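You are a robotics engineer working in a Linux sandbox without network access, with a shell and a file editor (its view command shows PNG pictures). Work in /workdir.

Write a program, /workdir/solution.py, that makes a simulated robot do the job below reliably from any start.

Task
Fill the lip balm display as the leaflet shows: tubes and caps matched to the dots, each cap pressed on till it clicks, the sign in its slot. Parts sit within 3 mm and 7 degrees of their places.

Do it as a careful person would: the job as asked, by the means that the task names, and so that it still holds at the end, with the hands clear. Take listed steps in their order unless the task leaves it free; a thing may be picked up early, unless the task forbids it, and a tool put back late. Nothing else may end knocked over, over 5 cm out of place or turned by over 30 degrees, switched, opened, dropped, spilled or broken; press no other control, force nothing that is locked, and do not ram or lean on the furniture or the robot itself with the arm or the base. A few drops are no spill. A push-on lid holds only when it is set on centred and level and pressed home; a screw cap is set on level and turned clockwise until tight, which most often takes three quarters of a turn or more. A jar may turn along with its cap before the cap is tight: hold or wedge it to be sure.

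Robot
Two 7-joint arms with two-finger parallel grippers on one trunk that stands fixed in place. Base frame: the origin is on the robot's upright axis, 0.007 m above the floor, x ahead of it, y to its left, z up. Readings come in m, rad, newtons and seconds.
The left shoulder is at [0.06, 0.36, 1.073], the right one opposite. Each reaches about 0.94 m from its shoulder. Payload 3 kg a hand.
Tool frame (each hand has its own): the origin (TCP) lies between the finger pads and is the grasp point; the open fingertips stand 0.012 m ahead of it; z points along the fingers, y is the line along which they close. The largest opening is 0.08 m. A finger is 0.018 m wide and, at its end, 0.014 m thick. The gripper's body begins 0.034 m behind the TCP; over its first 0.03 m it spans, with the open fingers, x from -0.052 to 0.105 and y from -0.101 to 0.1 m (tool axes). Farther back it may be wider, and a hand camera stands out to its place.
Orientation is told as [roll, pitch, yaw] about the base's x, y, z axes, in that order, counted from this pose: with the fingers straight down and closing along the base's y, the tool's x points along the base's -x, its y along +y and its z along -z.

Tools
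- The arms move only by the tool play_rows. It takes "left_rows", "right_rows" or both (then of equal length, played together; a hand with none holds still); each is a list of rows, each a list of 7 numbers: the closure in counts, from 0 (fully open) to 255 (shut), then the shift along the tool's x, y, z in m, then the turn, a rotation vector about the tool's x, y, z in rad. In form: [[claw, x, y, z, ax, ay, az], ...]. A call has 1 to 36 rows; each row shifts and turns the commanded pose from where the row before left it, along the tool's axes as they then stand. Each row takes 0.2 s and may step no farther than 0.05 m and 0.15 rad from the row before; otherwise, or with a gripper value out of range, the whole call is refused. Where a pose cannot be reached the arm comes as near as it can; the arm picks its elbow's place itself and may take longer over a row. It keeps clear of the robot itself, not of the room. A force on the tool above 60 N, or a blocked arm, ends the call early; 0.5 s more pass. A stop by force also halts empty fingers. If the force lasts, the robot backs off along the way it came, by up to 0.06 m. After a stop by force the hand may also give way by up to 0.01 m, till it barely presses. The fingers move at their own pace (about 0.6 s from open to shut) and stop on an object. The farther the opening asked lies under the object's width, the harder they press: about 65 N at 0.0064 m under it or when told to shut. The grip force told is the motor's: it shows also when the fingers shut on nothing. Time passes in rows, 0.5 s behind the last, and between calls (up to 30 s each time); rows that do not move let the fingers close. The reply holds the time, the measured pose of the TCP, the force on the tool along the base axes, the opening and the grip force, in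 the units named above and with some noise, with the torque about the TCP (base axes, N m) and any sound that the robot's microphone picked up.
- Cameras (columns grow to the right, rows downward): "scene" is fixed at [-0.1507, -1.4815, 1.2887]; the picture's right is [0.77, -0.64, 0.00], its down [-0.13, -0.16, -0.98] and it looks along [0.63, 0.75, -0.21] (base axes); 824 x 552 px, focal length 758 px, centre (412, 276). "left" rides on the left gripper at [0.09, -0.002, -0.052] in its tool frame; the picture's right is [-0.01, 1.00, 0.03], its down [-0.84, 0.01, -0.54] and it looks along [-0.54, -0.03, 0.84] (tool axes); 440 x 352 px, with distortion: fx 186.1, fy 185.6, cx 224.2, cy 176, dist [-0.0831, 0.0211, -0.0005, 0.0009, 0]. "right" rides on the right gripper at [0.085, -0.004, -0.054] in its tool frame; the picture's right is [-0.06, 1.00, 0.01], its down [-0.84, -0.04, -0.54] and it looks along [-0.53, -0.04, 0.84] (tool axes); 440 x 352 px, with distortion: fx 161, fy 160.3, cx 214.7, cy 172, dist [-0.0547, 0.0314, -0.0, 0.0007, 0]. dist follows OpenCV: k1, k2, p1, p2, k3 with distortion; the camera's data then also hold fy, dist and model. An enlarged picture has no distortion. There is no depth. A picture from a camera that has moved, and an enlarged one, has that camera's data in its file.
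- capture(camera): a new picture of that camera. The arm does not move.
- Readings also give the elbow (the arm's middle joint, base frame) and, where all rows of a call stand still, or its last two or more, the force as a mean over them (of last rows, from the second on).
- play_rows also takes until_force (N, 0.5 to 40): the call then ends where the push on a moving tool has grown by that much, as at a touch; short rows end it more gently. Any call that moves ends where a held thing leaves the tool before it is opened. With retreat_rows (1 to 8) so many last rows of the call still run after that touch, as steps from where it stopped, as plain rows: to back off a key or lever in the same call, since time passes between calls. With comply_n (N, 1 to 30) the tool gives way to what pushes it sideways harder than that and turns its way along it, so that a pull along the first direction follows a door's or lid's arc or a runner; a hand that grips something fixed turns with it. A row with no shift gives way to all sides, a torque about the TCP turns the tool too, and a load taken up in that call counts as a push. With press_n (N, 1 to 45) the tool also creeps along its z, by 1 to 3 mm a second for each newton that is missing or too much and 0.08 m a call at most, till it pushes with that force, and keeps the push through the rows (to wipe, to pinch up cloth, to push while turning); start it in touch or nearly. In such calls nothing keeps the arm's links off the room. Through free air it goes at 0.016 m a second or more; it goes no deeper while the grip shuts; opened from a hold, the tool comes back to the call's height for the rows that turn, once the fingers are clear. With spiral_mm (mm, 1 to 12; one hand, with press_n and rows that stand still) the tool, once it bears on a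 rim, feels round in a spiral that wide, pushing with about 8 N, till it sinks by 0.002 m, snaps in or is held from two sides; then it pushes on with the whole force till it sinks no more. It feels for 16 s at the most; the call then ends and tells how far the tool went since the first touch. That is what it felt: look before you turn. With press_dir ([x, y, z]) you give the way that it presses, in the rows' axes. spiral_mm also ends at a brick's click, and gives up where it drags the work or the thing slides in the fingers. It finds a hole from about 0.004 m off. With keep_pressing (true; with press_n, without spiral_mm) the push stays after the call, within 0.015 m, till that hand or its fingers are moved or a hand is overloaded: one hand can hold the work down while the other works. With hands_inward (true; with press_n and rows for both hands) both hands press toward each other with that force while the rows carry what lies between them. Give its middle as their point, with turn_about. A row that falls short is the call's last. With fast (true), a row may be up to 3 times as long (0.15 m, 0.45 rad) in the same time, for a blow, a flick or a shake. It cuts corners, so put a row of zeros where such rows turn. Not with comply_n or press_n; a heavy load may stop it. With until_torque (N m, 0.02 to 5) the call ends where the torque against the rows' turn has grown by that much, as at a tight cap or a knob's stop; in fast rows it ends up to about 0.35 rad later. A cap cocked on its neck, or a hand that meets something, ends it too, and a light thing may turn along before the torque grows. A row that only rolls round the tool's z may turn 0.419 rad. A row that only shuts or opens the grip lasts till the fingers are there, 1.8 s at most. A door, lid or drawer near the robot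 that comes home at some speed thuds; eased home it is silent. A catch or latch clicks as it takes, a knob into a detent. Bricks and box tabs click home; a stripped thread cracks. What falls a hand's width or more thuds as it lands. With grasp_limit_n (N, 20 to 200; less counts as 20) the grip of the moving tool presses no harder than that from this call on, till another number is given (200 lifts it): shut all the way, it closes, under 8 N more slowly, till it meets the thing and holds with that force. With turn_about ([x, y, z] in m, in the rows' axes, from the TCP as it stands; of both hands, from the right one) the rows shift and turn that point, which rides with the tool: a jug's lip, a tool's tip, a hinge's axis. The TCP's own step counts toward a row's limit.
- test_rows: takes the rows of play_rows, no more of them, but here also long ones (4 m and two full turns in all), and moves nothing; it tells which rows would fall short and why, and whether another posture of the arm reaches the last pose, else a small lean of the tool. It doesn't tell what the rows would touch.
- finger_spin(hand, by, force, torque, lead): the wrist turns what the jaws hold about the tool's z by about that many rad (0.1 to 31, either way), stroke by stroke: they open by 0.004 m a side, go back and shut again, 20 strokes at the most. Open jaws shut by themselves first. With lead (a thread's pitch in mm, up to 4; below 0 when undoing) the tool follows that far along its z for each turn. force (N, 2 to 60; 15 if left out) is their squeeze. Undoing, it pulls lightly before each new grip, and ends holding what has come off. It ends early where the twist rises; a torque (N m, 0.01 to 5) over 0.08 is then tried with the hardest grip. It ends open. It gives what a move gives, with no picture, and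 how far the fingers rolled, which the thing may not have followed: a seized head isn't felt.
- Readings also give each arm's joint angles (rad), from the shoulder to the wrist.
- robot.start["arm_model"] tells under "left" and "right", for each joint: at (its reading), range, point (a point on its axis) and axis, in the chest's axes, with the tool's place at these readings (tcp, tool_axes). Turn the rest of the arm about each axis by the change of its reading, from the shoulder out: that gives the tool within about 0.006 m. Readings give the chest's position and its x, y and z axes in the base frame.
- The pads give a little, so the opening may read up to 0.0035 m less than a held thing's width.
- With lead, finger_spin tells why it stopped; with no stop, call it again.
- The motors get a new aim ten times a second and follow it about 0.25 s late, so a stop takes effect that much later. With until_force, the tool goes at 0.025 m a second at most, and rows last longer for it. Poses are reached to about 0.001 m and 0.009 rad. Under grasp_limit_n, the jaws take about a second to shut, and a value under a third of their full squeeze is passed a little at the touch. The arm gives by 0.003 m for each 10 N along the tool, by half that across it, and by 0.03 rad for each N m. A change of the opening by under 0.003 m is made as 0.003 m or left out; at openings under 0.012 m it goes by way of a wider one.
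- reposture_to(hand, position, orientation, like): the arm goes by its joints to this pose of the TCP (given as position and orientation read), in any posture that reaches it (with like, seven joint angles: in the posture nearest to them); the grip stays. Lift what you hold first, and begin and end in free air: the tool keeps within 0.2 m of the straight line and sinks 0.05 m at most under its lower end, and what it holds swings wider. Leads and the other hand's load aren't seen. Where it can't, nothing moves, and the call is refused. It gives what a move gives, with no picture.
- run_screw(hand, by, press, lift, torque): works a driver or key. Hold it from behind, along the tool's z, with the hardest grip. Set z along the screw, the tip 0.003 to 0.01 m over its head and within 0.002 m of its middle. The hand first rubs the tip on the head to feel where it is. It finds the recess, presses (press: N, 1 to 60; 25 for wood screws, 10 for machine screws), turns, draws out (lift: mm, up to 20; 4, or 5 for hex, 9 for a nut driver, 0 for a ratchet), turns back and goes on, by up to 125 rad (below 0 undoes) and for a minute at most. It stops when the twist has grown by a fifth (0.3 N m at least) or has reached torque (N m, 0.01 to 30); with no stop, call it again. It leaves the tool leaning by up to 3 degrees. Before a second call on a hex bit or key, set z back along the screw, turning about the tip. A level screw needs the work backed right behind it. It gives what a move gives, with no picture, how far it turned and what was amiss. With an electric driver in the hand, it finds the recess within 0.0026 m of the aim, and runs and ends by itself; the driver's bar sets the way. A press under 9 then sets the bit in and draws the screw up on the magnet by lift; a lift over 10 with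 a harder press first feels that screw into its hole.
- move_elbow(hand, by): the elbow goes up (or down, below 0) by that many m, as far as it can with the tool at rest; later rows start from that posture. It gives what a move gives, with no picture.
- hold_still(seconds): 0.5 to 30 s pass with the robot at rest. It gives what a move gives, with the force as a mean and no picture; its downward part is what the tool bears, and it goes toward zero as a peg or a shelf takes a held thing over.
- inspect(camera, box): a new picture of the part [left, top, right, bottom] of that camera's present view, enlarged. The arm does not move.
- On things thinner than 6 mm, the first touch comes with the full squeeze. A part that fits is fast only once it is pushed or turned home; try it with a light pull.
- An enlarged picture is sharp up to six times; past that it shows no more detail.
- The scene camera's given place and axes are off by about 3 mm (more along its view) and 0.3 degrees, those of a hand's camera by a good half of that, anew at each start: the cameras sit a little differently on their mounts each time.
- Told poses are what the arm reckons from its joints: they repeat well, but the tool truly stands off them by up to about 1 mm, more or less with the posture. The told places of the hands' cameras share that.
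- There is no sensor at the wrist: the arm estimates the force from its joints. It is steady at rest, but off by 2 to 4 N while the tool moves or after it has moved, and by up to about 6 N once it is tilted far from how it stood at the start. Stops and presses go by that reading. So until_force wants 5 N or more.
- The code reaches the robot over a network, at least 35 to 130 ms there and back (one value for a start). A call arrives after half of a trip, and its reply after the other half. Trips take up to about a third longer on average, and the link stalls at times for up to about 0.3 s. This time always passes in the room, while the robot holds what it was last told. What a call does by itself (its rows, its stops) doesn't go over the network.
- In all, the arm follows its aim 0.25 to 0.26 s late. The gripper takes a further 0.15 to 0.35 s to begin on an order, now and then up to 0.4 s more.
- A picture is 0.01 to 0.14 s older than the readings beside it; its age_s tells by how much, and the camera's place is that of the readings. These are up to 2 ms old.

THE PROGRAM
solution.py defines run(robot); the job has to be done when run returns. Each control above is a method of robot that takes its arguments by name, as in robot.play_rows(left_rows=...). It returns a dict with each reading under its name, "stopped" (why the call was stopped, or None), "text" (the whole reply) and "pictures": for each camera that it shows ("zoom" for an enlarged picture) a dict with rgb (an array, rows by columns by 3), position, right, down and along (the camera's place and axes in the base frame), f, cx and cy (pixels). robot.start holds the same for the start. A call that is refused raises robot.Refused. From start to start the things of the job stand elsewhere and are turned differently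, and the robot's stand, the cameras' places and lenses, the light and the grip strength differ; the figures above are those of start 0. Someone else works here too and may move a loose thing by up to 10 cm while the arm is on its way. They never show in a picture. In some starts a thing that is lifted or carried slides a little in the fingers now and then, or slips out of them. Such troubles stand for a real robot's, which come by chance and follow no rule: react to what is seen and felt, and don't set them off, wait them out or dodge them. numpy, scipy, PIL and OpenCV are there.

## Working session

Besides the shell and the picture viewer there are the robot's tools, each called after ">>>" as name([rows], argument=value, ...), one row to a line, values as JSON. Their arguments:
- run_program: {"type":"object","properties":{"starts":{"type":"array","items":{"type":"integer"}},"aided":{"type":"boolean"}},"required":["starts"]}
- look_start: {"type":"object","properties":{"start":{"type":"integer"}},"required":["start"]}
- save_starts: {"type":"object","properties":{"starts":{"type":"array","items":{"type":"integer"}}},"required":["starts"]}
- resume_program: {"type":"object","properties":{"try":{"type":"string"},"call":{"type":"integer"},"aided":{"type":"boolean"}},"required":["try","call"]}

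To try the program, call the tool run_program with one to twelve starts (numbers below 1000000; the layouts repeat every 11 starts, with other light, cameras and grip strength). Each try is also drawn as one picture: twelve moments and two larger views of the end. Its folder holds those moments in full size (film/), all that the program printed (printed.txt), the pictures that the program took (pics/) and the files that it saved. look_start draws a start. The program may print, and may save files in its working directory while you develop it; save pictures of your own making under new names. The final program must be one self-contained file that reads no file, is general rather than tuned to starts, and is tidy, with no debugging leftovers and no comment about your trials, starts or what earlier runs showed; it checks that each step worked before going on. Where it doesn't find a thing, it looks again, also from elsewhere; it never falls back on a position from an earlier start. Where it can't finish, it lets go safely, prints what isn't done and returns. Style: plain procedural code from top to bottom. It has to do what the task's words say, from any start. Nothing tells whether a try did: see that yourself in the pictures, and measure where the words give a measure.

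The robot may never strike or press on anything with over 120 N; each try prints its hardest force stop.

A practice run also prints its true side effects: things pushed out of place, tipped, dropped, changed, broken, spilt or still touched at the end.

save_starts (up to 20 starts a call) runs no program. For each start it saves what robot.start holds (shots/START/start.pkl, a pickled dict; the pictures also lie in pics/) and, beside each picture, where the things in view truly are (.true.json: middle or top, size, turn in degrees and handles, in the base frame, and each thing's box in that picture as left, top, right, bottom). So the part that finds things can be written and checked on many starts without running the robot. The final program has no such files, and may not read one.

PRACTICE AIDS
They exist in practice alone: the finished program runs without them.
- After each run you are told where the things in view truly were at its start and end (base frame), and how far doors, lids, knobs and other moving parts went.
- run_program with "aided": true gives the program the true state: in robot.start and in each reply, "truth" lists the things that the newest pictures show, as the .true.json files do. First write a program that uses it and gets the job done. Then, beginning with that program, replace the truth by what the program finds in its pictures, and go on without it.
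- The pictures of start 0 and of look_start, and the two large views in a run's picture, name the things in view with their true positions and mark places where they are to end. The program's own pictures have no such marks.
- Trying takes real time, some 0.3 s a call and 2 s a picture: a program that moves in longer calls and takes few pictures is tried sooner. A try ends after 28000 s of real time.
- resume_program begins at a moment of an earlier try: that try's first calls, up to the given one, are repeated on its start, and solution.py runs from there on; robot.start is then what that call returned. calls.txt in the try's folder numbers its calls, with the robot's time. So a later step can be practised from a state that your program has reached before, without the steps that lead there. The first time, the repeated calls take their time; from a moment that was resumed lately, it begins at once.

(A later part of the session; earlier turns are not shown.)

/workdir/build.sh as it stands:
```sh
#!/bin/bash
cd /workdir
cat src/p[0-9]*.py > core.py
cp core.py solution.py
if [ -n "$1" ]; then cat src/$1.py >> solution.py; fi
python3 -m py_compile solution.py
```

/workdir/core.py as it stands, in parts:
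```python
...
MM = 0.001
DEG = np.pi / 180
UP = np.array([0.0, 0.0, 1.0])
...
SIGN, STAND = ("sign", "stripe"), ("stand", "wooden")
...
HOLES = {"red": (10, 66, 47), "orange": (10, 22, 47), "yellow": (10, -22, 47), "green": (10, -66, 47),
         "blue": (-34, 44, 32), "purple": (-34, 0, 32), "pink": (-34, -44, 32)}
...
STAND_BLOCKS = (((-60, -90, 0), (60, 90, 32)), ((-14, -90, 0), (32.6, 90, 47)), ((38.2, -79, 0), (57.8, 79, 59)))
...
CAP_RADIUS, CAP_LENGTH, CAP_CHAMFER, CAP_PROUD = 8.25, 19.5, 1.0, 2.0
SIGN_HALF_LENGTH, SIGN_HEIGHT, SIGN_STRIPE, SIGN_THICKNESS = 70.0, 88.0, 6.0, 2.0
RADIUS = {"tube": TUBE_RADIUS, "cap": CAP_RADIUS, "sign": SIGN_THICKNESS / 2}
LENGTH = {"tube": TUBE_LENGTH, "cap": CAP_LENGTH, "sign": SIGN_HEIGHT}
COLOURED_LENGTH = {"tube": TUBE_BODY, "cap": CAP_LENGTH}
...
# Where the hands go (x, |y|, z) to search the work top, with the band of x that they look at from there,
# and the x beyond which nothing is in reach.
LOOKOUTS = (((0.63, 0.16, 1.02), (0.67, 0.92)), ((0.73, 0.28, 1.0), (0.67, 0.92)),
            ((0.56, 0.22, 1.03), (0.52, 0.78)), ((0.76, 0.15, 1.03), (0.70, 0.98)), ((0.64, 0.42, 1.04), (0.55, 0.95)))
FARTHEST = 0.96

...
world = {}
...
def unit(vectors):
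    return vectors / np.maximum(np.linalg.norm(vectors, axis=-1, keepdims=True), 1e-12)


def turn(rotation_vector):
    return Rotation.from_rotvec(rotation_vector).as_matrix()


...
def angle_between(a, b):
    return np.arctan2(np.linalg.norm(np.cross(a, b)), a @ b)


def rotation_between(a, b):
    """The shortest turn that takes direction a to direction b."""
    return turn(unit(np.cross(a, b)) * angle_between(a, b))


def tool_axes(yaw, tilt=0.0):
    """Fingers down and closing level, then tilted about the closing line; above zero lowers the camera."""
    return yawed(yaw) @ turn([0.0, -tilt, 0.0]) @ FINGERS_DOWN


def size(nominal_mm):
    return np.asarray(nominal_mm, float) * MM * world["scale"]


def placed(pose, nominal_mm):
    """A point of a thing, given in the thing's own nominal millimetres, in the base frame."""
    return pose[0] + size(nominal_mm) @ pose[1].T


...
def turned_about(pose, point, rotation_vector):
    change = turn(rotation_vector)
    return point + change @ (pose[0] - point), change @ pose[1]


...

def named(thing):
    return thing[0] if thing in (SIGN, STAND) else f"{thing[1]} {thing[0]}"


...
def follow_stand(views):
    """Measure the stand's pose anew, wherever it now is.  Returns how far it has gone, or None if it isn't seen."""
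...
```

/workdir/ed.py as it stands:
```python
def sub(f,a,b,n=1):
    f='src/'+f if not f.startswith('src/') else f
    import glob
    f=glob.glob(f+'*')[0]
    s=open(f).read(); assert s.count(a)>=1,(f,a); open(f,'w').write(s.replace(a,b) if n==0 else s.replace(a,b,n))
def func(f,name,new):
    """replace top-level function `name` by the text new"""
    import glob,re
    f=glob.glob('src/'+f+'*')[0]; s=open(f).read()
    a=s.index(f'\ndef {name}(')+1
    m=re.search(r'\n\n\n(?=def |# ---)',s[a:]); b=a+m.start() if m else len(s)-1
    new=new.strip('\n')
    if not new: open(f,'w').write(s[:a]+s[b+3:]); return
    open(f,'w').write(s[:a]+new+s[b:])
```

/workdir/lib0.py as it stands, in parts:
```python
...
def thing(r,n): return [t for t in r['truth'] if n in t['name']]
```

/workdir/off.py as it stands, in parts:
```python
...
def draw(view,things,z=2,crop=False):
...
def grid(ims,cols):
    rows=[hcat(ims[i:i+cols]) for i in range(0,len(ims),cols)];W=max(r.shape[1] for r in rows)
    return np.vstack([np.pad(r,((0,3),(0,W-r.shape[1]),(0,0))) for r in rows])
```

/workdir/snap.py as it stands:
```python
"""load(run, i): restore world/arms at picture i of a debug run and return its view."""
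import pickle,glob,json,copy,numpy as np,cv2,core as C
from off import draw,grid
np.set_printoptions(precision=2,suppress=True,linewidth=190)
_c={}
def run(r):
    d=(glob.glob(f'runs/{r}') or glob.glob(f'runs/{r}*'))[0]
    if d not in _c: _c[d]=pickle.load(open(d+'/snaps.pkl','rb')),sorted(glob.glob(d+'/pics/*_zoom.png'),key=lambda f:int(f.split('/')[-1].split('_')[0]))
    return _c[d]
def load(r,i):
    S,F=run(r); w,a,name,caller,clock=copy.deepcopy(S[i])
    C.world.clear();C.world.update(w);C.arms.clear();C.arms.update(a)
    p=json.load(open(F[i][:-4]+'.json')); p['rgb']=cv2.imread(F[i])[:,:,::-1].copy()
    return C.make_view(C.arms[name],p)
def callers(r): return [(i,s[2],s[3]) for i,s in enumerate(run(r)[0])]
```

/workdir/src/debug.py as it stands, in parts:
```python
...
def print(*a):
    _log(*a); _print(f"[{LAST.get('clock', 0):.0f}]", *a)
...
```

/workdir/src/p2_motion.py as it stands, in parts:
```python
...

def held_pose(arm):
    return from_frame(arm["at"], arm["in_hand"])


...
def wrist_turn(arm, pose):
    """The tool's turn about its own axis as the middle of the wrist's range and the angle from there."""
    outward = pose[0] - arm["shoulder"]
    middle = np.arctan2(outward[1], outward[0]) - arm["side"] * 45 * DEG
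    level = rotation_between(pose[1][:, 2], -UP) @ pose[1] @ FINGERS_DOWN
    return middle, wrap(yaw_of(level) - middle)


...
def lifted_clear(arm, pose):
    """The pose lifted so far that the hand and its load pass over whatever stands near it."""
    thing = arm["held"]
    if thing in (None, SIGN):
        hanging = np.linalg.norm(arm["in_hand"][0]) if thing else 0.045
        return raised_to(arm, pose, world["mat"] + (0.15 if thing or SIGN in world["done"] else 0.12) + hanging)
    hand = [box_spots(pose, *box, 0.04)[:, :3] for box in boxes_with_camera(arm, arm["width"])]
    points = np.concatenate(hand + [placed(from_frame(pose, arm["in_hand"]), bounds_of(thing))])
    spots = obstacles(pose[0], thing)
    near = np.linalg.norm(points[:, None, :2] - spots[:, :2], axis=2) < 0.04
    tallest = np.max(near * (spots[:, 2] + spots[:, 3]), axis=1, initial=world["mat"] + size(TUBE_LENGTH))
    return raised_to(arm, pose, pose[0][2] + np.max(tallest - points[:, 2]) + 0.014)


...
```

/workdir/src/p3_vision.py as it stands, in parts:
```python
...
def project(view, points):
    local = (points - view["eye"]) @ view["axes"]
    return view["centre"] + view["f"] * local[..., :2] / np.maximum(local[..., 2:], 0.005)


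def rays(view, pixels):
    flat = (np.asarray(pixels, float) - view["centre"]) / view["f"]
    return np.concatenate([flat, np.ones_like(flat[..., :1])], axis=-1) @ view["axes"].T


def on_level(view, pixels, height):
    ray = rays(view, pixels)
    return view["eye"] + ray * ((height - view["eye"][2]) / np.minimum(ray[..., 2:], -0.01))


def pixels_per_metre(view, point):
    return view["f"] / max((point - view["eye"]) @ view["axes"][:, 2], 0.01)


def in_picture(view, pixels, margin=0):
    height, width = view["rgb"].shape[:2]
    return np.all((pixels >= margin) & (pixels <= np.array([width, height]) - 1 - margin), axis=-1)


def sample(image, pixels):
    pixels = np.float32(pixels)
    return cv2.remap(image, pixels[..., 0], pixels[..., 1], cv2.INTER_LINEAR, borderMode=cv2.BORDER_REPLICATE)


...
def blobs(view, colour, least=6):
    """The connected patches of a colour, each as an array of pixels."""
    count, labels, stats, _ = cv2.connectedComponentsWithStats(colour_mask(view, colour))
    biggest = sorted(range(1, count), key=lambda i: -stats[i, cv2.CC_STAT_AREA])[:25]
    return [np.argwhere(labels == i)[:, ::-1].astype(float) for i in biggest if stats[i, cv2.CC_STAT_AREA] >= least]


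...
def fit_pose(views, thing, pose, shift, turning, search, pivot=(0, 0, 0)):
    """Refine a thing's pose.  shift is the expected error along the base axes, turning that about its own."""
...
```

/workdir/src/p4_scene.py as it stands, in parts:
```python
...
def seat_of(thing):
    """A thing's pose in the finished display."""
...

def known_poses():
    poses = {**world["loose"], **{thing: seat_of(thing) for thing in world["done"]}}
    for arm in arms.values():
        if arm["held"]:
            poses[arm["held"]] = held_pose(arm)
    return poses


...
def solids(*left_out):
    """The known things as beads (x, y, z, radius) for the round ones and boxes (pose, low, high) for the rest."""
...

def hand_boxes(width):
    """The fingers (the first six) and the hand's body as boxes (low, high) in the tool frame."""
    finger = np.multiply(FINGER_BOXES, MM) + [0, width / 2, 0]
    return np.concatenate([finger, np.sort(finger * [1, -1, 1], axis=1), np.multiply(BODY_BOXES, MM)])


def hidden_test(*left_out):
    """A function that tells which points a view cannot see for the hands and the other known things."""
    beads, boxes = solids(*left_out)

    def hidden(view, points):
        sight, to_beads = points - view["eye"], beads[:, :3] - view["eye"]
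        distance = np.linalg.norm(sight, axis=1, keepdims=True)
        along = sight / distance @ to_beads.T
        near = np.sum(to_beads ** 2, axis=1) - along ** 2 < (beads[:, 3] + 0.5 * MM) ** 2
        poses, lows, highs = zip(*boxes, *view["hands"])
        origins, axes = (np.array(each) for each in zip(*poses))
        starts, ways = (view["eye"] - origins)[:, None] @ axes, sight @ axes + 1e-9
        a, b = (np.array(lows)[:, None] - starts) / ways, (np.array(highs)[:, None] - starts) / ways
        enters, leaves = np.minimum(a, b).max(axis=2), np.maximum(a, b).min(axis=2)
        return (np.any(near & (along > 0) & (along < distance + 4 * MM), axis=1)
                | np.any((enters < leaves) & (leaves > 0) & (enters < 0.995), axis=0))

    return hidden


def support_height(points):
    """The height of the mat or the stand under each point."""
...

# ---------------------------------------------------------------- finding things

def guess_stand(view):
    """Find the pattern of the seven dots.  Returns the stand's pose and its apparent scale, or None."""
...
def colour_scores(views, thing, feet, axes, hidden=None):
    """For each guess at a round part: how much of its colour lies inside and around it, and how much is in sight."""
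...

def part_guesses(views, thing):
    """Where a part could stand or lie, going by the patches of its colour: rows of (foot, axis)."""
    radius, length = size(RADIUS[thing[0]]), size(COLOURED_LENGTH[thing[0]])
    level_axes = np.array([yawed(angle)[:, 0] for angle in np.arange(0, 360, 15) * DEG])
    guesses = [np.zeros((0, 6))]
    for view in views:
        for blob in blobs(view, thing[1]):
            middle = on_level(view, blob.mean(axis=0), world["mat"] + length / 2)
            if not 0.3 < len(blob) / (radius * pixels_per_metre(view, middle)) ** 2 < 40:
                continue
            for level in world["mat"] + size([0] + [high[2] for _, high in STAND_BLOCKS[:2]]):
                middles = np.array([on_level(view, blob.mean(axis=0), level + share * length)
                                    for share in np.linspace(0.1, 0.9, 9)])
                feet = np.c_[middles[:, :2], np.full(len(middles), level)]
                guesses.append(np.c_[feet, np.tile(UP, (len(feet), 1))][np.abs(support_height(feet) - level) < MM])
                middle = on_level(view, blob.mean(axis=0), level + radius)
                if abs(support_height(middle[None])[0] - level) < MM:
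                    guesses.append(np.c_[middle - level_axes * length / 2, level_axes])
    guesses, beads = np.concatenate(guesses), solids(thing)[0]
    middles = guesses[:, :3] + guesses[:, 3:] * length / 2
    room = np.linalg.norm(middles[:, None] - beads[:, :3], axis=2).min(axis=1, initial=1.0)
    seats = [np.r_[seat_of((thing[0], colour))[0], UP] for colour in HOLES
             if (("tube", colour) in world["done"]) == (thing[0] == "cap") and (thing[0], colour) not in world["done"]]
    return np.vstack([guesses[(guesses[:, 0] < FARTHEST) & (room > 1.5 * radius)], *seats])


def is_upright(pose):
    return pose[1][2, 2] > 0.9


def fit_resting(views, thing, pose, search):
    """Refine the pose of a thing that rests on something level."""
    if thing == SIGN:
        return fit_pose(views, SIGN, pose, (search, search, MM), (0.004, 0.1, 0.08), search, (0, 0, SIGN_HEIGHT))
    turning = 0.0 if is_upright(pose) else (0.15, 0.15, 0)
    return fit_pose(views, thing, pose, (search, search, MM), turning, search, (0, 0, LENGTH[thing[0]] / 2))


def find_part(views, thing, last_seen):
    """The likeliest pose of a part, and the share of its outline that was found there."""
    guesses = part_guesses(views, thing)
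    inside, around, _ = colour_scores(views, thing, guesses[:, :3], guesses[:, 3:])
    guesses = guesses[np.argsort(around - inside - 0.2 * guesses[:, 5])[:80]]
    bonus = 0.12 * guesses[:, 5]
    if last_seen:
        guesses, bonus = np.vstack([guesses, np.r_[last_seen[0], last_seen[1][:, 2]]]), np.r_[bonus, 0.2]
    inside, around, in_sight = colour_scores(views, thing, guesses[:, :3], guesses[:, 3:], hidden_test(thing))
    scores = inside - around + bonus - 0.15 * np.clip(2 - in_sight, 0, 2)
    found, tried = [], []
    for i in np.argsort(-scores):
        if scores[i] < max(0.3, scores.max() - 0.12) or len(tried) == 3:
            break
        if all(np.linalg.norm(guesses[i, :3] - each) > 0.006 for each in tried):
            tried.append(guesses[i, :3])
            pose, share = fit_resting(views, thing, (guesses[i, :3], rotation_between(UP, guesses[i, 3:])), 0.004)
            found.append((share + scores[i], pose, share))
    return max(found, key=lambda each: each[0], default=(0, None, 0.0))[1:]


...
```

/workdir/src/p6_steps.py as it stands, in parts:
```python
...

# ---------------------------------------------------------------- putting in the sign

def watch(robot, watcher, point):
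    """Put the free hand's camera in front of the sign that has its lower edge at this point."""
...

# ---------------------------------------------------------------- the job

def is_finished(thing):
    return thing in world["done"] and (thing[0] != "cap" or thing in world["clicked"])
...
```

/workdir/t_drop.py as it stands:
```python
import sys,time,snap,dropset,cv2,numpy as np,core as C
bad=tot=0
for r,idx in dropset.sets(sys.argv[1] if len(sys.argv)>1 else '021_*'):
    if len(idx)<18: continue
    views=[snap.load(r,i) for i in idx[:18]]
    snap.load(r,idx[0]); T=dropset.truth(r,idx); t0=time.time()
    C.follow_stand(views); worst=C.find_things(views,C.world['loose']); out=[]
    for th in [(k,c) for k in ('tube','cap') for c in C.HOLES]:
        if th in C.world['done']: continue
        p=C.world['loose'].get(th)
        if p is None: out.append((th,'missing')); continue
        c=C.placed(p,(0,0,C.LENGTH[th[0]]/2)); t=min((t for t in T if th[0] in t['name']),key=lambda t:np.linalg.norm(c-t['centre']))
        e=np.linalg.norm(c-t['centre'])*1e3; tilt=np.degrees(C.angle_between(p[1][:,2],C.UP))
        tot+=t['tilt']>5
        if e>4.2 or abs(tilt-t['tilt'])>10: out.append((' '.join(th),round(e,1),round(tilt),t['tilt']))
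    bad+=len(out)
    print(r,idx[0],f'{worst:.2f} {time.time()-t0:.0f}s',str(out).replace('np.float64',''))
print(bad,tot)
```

View /workdir/v/a.png

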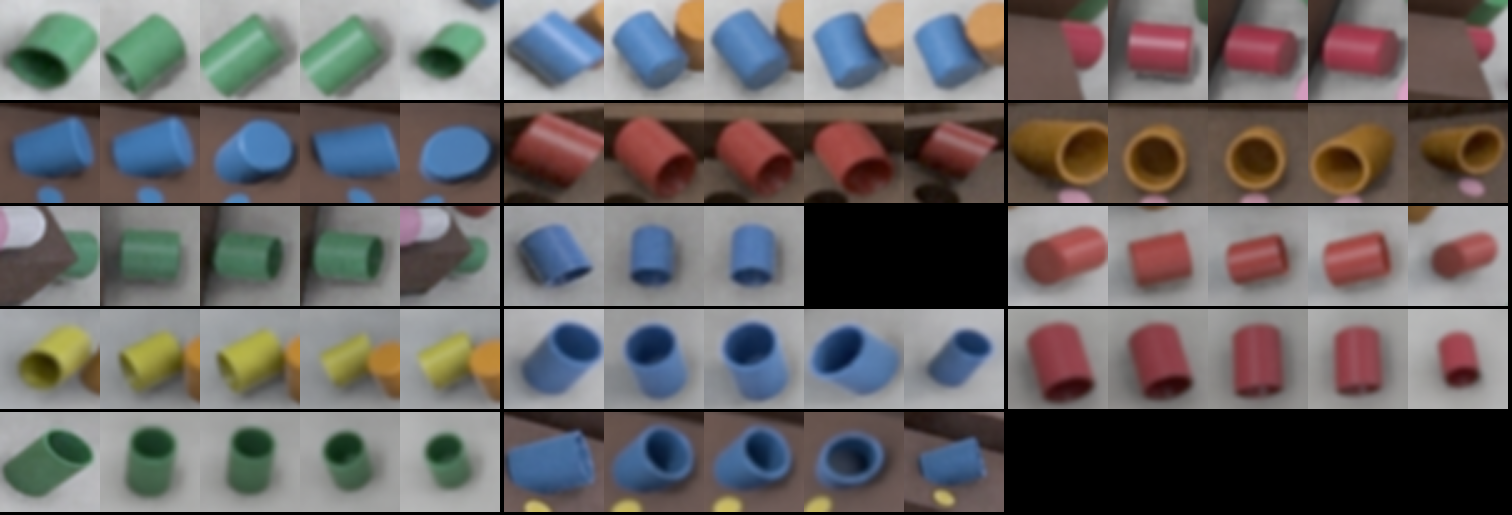

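```bash
cd /workdir && cp -r src src_bak5 && python3 - <<'E'
import re,os
def rd(n): return open('src/'+n).read()
def cut(s,name):
    a=s.index(f'\ndef {name}(')+1; m=re.search(r'\n\n\n(?=def |# ---)',s[a:]); b=a+m.start()
    return s[:a]+s[b+3:], s[a:b]
p2,p3,p4,p5,p6=[rd(n) for n in ('p2_motion.py','p3_vision.py','p4_scene.py','p5_plan.py','p6_steps.py')]
i=p4.index('\n\n# ---------------------------------------------------------------- finding things')
w,find=p4[:i],p4[i:]
p2,hp=cut(p2,'held_pose'); w=w.replace('def known_poses',hp+'\n\n\ndef known_poses')
ex=[]
for n in ('box_spots','obstacles','boxes_with_camera'):
    p5,t=cut(p5,n); ex.append(t)
w=w.replace('def hand_boxes',ex[0]+'\n\n\n'+ex[1]+'\n\n\ndef hand_boxes').replace('def hidden_test',ex[2]+'\n\n\ndef hidden_test')
for n in ('p2_motion.py','p3_vision.py','p4_scene.py','p5_plan.py','p6_steps.py'): os.remove('src/'+n)
j=p6.index('\n\n# ---------------------------------------------------------------- putting in the sign'); k=p6.index('\n\n# ---------------------------------------------------------------- the job')
for n,s in (('p2_world.py',w),('p3_motion.py',p2),('p4_vision.py',p3),('p5_find.py',find),('p6_plan.py',p5),('p7_parts.py',p6[:j]),('p8_sign.py',p6[j:k]),('p9_job.py',p6[k:])): open('src/'+n,'w').write(s)
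E
cat > e2.py <<'E'
from ed import *
func('p1','rotation_between','''
def rotation_between(a, b):
    """The shortest turn that takes direction a to direction b; a half turn goes about x."""
    return turn(unit(np.cross(a, b) + (1e-10, 0, 0)) * angle_between(a, b))


def direction(slant, heading):
    """The direction that leans from upright by slant, toward heading."""
    return np.array([np.sin(slant) * np.cos(heading), np.sin(slant) * np.sin(heading), np.cos(slant)])


def is_upright(pose):
    return pose[1][2, 2] > np.cos(10 * DEG)
''')
sub('p1','def named(thing):','''def middle_of(thing, pose):
    return placed(pose, (0, 0, LENGTH[thing[0]] / 2))


def named(thing):''')
func('p5','is_upright','')
func('p5','part_guesses','''
def sightings(views, thing):
    """The middles of the patches that have a part's colour and about its size, as (view, pixel)."""
    found = []
    for view in views:
        for blob in blobs(view, thing[1]):
            point = on_level(view, blob.mean(axis=0), world["mat"] + 0.02)
            if 0.3 < len(blob) / (size(RADIUS[thing[0]]) * pixels_per_metre(view, point)) ** 2 < 40:
                found.append((view, blob.mean(axis=0)))
    return found


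def resting_guesses(thing, seen):
    """Where a part could stand or lie on something level, or sit in the display: rows of (foot, axis)."""
    radius, length = size(RADIUS[thing[0]]), size(COLOURED_LENGTH[thing[0]])
    level_axes = np.array([direction(90 * DEG, heading) for heading in np.arange(0, 180, 15) * DEG])
    guesses = [np.zeros((0, 6))]
    for (view, pixel), level in product(seen, world["mat"] + size([0] + [high[2] for _, high in STAND_BLOCKS[:2]])):
        middles = np.array([on_level(view, pixel, level + share * length) for share in np.linspace(0.1, 0.9, 9)])
        feet = np.c_[middles[:, :2], np.full(len(middles), level)]
        guesses.append(np.c_[feet, np.tile(UP, (len(feet), 1))][np.abs(support_height(feet) - level) < MM])
        middle = on_level(view, pixel, level + radius)
        if abs(support_height(middle[None])[0] - level) < MM:
            guesses.append(np.c_[middle - level_axes * length / 2, level_axes])
    seats = [np.r_[seat_of((thing[0], colour))[0], UP] for colour in HOLES
             if (("tube", colour) in world["done"]) == (thing[0] == "cap") and (thing[0], colour) not in world["done"]]
    return np.vstack([with_room(thing, np.concatenate(guesses)), *seats])


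def leaning_guesses(thing, seen):
    """Guesses in all directions about the points where most lines of sight to the part's colour cross."""
    half = size(COLOURED_LENGTH[thing[0]]) / 2
    points = np.array([on_level(*each, world["mat"] + height) for each in seen for height in np.arange(0, 0.11, 0.003)])
    points = with_room(thing, np.c_[points, np.zeros_like(points)])[:, :3]
    misses = [np.cross(points - view["eye"], unit(rays(view, pixel))) for view, pixel in seen]
    votes = np.exp(-np.sum(np.square(misses), axis=2) / 0.005 ** 2).sum(axis=0)
    axes = np.array([direction(slant, heading) for slant in np.arange(0, 91, 15) * DEG
                     for heading in np.linspace(0, 2 * np.pi, int(24 * np.sin(slant)) + 1, endpoint=False)])
    guesses = [np.zeros((0, 6))]
    while len(guesses) < 10 and votes.any():
        middle = points[votes.argmax()]
        votes[np.linalg.norm(points - middle, axis=1) < 0.012] = 0
        guesses += [np.c_[middle - axes * half * share, axes] for share in (0.8, 1.0, 1.2)]
    return np.concatenate(guesses)
''')
sub('p5','def resting_guesses','''def with_room(thing, guesses):
    """Those guesses that are within reach and do not put the part inside another one."""
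    middles = guesses[:, :3] + guesses[:, 3:] * size(COLOURED_LENGTH[thing[0]]) / 2
    room = np.linalg.norm(middles[:, None] - solids(thing)[0][:, :3], axis=2).min(axis=1, initial=1.0)
    within = np.all((middles[:, :2] > WORK_AREA[0]) & (middles[:, :2] < WORK_AREA[1]), axis=1)
    return guesses[within & (room > 1.5 * size(RADIUS[thing[0]]))]


def resting_guesses''')
sub('p1','''# and the x beyond which nothing is in reach.''','''# and the corners of the area in which things are looked for.''')
sub('p1','FARTHEST = 0.96','WORK_AREA = (0.45, -0.62), (0.96, 0.62)')
func('p5','fit_resting','''
def fit_resting(views, thing, pose, search, height_known=True):
    """Refine the pose of a thing that is at rest."""
    shift = search, search, MM if height_known else search
    if thing == SIGN:
        return fit_pose(views, SIGN, pose, shift, (0.004, 0.1, 0.08), search, (0, 0, SIGN_HEIGHT))
    turning = 0.0 if abs(pose[1][2, 2]) > 0.999 else (0.15, 0.15, 0)
    return fit_pose(views, thing, pose, shift, turning, search, (0, 0, LENGTH[thing[0]] / 2))


def end_for_end(thing, pose):
    """A part turned over, so that its coloured body stays where it is."""
    return turned_about(pose, placed(pose, (0, 0, COLOURED_LENGTH[thing[0]] / 2)), np.pi * pose[1][:, 0])


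def mouth_evidence(views, cap, pose):
    """Above zero if a cap's dark mouth is at the end where the pose has it, below zero if it is at the other."""
    disc = np.array(list(product(np.linspace(-3.5, 3.5, 5), np.linspace(-3.5, 3.5, 5), [0])))
    wall = np.array([CAP_RADIUS * direction(90 * DEG, angle) + level * UP
                     for angle in np.arange(0, 360, 20) * DEG for level in (5, 10, 15)])
    hidden, evidence = hidden_test(cap), 0.0
    for view in views:
        to_eye = unit(view["eye"] - middle_of(cap, pose)) @ pose[1]
        end = placed(pose, disc + CAP_LENGTH * UP * (to_eye[2] > 0))
        side = placed(pose, wall[wall[:, :2] @ unit(to_eye[:2]) > 0.5 * CAP_RADIUS])
        if 0.25 < abs(to_eye[2]) < 0.95 and in_picture(view, project(view, side)).all() and not hidden(view, end).any():
            ends, sides = (sample(view["hsv"], project(view, each)[None])[0, :, 2] for each in (end, side))
            brightness = np.percentile(ends, 25) / max(np.median(sides), 1)
            evidence += to_eye[2] * np.clip(brightness - 0.62, -0.2, 0.2)
    return evidence


def best_guess(views, thing, guesses, last_seen, height_known):
    """Fit the likeliest guesses at a part.  Returns the best one's rating, pose and share of outline found."""
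    inside, around, _ = colour_scores(views, thing, guesses[:, :3], guesses[:, 3:])
    guesses = guesses[np.argsort(around - inside - 0.2 * (guesses[:, 5] == 1))[:80]]
    bonus = 0.12 * (guesses[:, 5] == 1)
    if last_seen:
        guesses, bonus = np.vstack([guesses, np.r_[last_seen[0], last_seen[1][:, 2]]]), np.r_[bonus, 0.2]
    inside, around, in_sight = colour_scores(views, thing, guesses[:, :3], guesses[:, 3:], hidden_test(thing))
    scores = inside - around + bonus - 0.15 * np.clip(2 - in_sight, 0, 2)
    found, tried = [(0.0, None, 0.0)], []
    for i in np.argsort(-scores):
        if scores[i] < max(0.3, scores.max() - 0.12) or len(tried) == 3:
            break
        if all(np.linalg.norm(guesses[i, :3] - each) > 0.006 for each in tried):
            tried.append(guesses[i, :3])
            starts = [(guesses[i, :3], rotation_between(UP, guesses[i, 3:]))]
            if thing[0] == "tube" and not (height_known and is_upright(starts[0])):
                starts.append(end_for_end(thing, starts[0]))
            for start in starts:
                pose, share = fit_resting(views, thing, start, 0.004, height_known)
                found.append((share + scores[i], pose, share))
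    return max(found, key=lambda each: each[0])
''')
func('p5','find_part','''
def find_part(views, thing, last_seen):
    """The likeliest pose of a part, and the share of its outline that was found there."""
    seen = sightings(views, thing)
    rating, pose, share = best_guess(views, thing, resting_guesses(thing, seen), last_seen, True)
    if seen and (share < 0.65 or not is_upright(pose)):
        leaning = best_guess(views, thing, leaning_guesses(thing, seen), None, False)
        if leaning[0] > rating and leaning[2] > share + 0.08:
            _, pose, share = leaning
    if pose and thing[0] == "cap" and mouth_evidence(views, thing, pose) < 0:
        pose = end_for_end(thing, pose)
    return pose, share
''')
E
python3 e2.py && ./build.sh && python3 t_drop.py
```

```text
021_start0 18 0.54 12s [('tube red', (421.3), 151, 90), ('cap red', (282.6), 0, 0)]
021_start0 42 0.53 16s [('tube red', (4.7), 91, 90)]
021_start0 66 0.74 15s []
021_start0 90 0.77 16s []
021_start1 19 0.70 13s []
021_start1 43 0.70 21s []
021_start1 65 0.62 20s [('cap blue', (2.5), 68, 47)]
021_start1 89 0.00 26s [('tube pink', (87.8), 0, 75), (('cap', 'pink'), 'missing')]
021_start2 18 0.67 10s []
021_start2 42 0.67 14s [('cap orange', (1.4), 44, 137)]
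021_start2 66 0.66 15s [('cap orange', (1.6), 44, 137)]
021_start2 90 0.55 16s [('tube green', (4.2), 89, 90), ('cap orange', (1.8), 44, 137)]
021_start4 18 0.68 12s []
021_start4 42 0.65 16s []
021_start4 66 0.77 18s []
021_start4 90 0.81 26s []
021_start5 18 0.70 11s []
021_start5 42 0.70 11s []
021_start5 66 0.71 14s []
021_start5 90 0.72 18s []
021_start9 18 0.70 10s []
021_start9 42 0.68 12s []
021_start9 66 0.68 14s []
021_start9 90 0.69 14s []
10 83
```

```bash
cd /workdir && cat > t_a.py <<'E'
import snap,dropset,cv2,numpy as np,core as C
ims=[]
for r,i0,th in (('021_start0',18,('tube','red')),('021_start2',42,('cap','orange'))):
    views=[snap.load(r,i) for i in range(i0,i0+18)]; snap.load(r,i0); C.follow_stand(views)
    C.world['loose'].pop(th,None)
    seen=C.sightings(views,th)
    a=C.best_guess(views,th,C.resting_guesses(th,seen),None,True); b=C.best_guess(views,th,C.leaning_guesses(th,seen),None,False)
    for x in (a,b):
        print(x[0],x[2],x[1][0],x[1][1][:,2], C.colour_scores(views,th,x[1][0][None],x[1][1][None,:,2],C.hidden_test(th)))
        if th[0]=='cap': print([round(C.mouth_evidence([v],th,x[1]),2) for v in views])
        row=[cv2.resize(snap.draw(v,{th:x[1]},3,True),(180,180)) for v in views if C.in_picture(v,C.project(v,C.middle_of(th,x[1])))][:9]
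        ims+=row+[np.zeros((180,180,3),np.uint8)]*(9-len(row))
cv2.imwrite('v/a.png',snap.grid(ims,9))
E
python3 t_a.py
```

```text
1.0999726561955558 0.5395348837209303 [0.77 0.07 0.75] [-0.85  0.53 -0.02] (array([0.59]), array([0.02]), array([5.8]))
1.3703307763732797 0.7073170731707317 [ 0.77 -0.33  0.76] [ 0.46 -0.17 -0.87] (array([0.69]), array([0.01]), array([5.87]))
1.2084152898914018 0.45454545454545453 [ 0.75 -0.12  0.79] [-0.2   0.98 -0.03] (array([0.75]), array([0.03]), array([7.2]))
[0.0, np.float64(-0.05), 0.0, 0.0, 0.0, 0.0, 0.0, 0.0, 0.0, 0.0, 0.0, np.float64(0.01), 0.0, np.float64(-0.03), 0.0, 0.0, 0.0, 0.0]
1.103346748556044 0.46619217081850534 [0.77 0.09 0.76] [ 0.09 -0.98 -0.17] (array([0.95]), array([0.34]), array([7.93]))
[np.float64(-0.08), np.float64(-0.08), 0.0, 0.0, 0.0, np.float64(0.07), 0.0, 0.0, 0.0, 0.0, 0.0, np.float64(0.12), np.float64(-0.1), np.float64(-0.1), 0.0, 0.0, 0.0, np.float64(0.08)]
```

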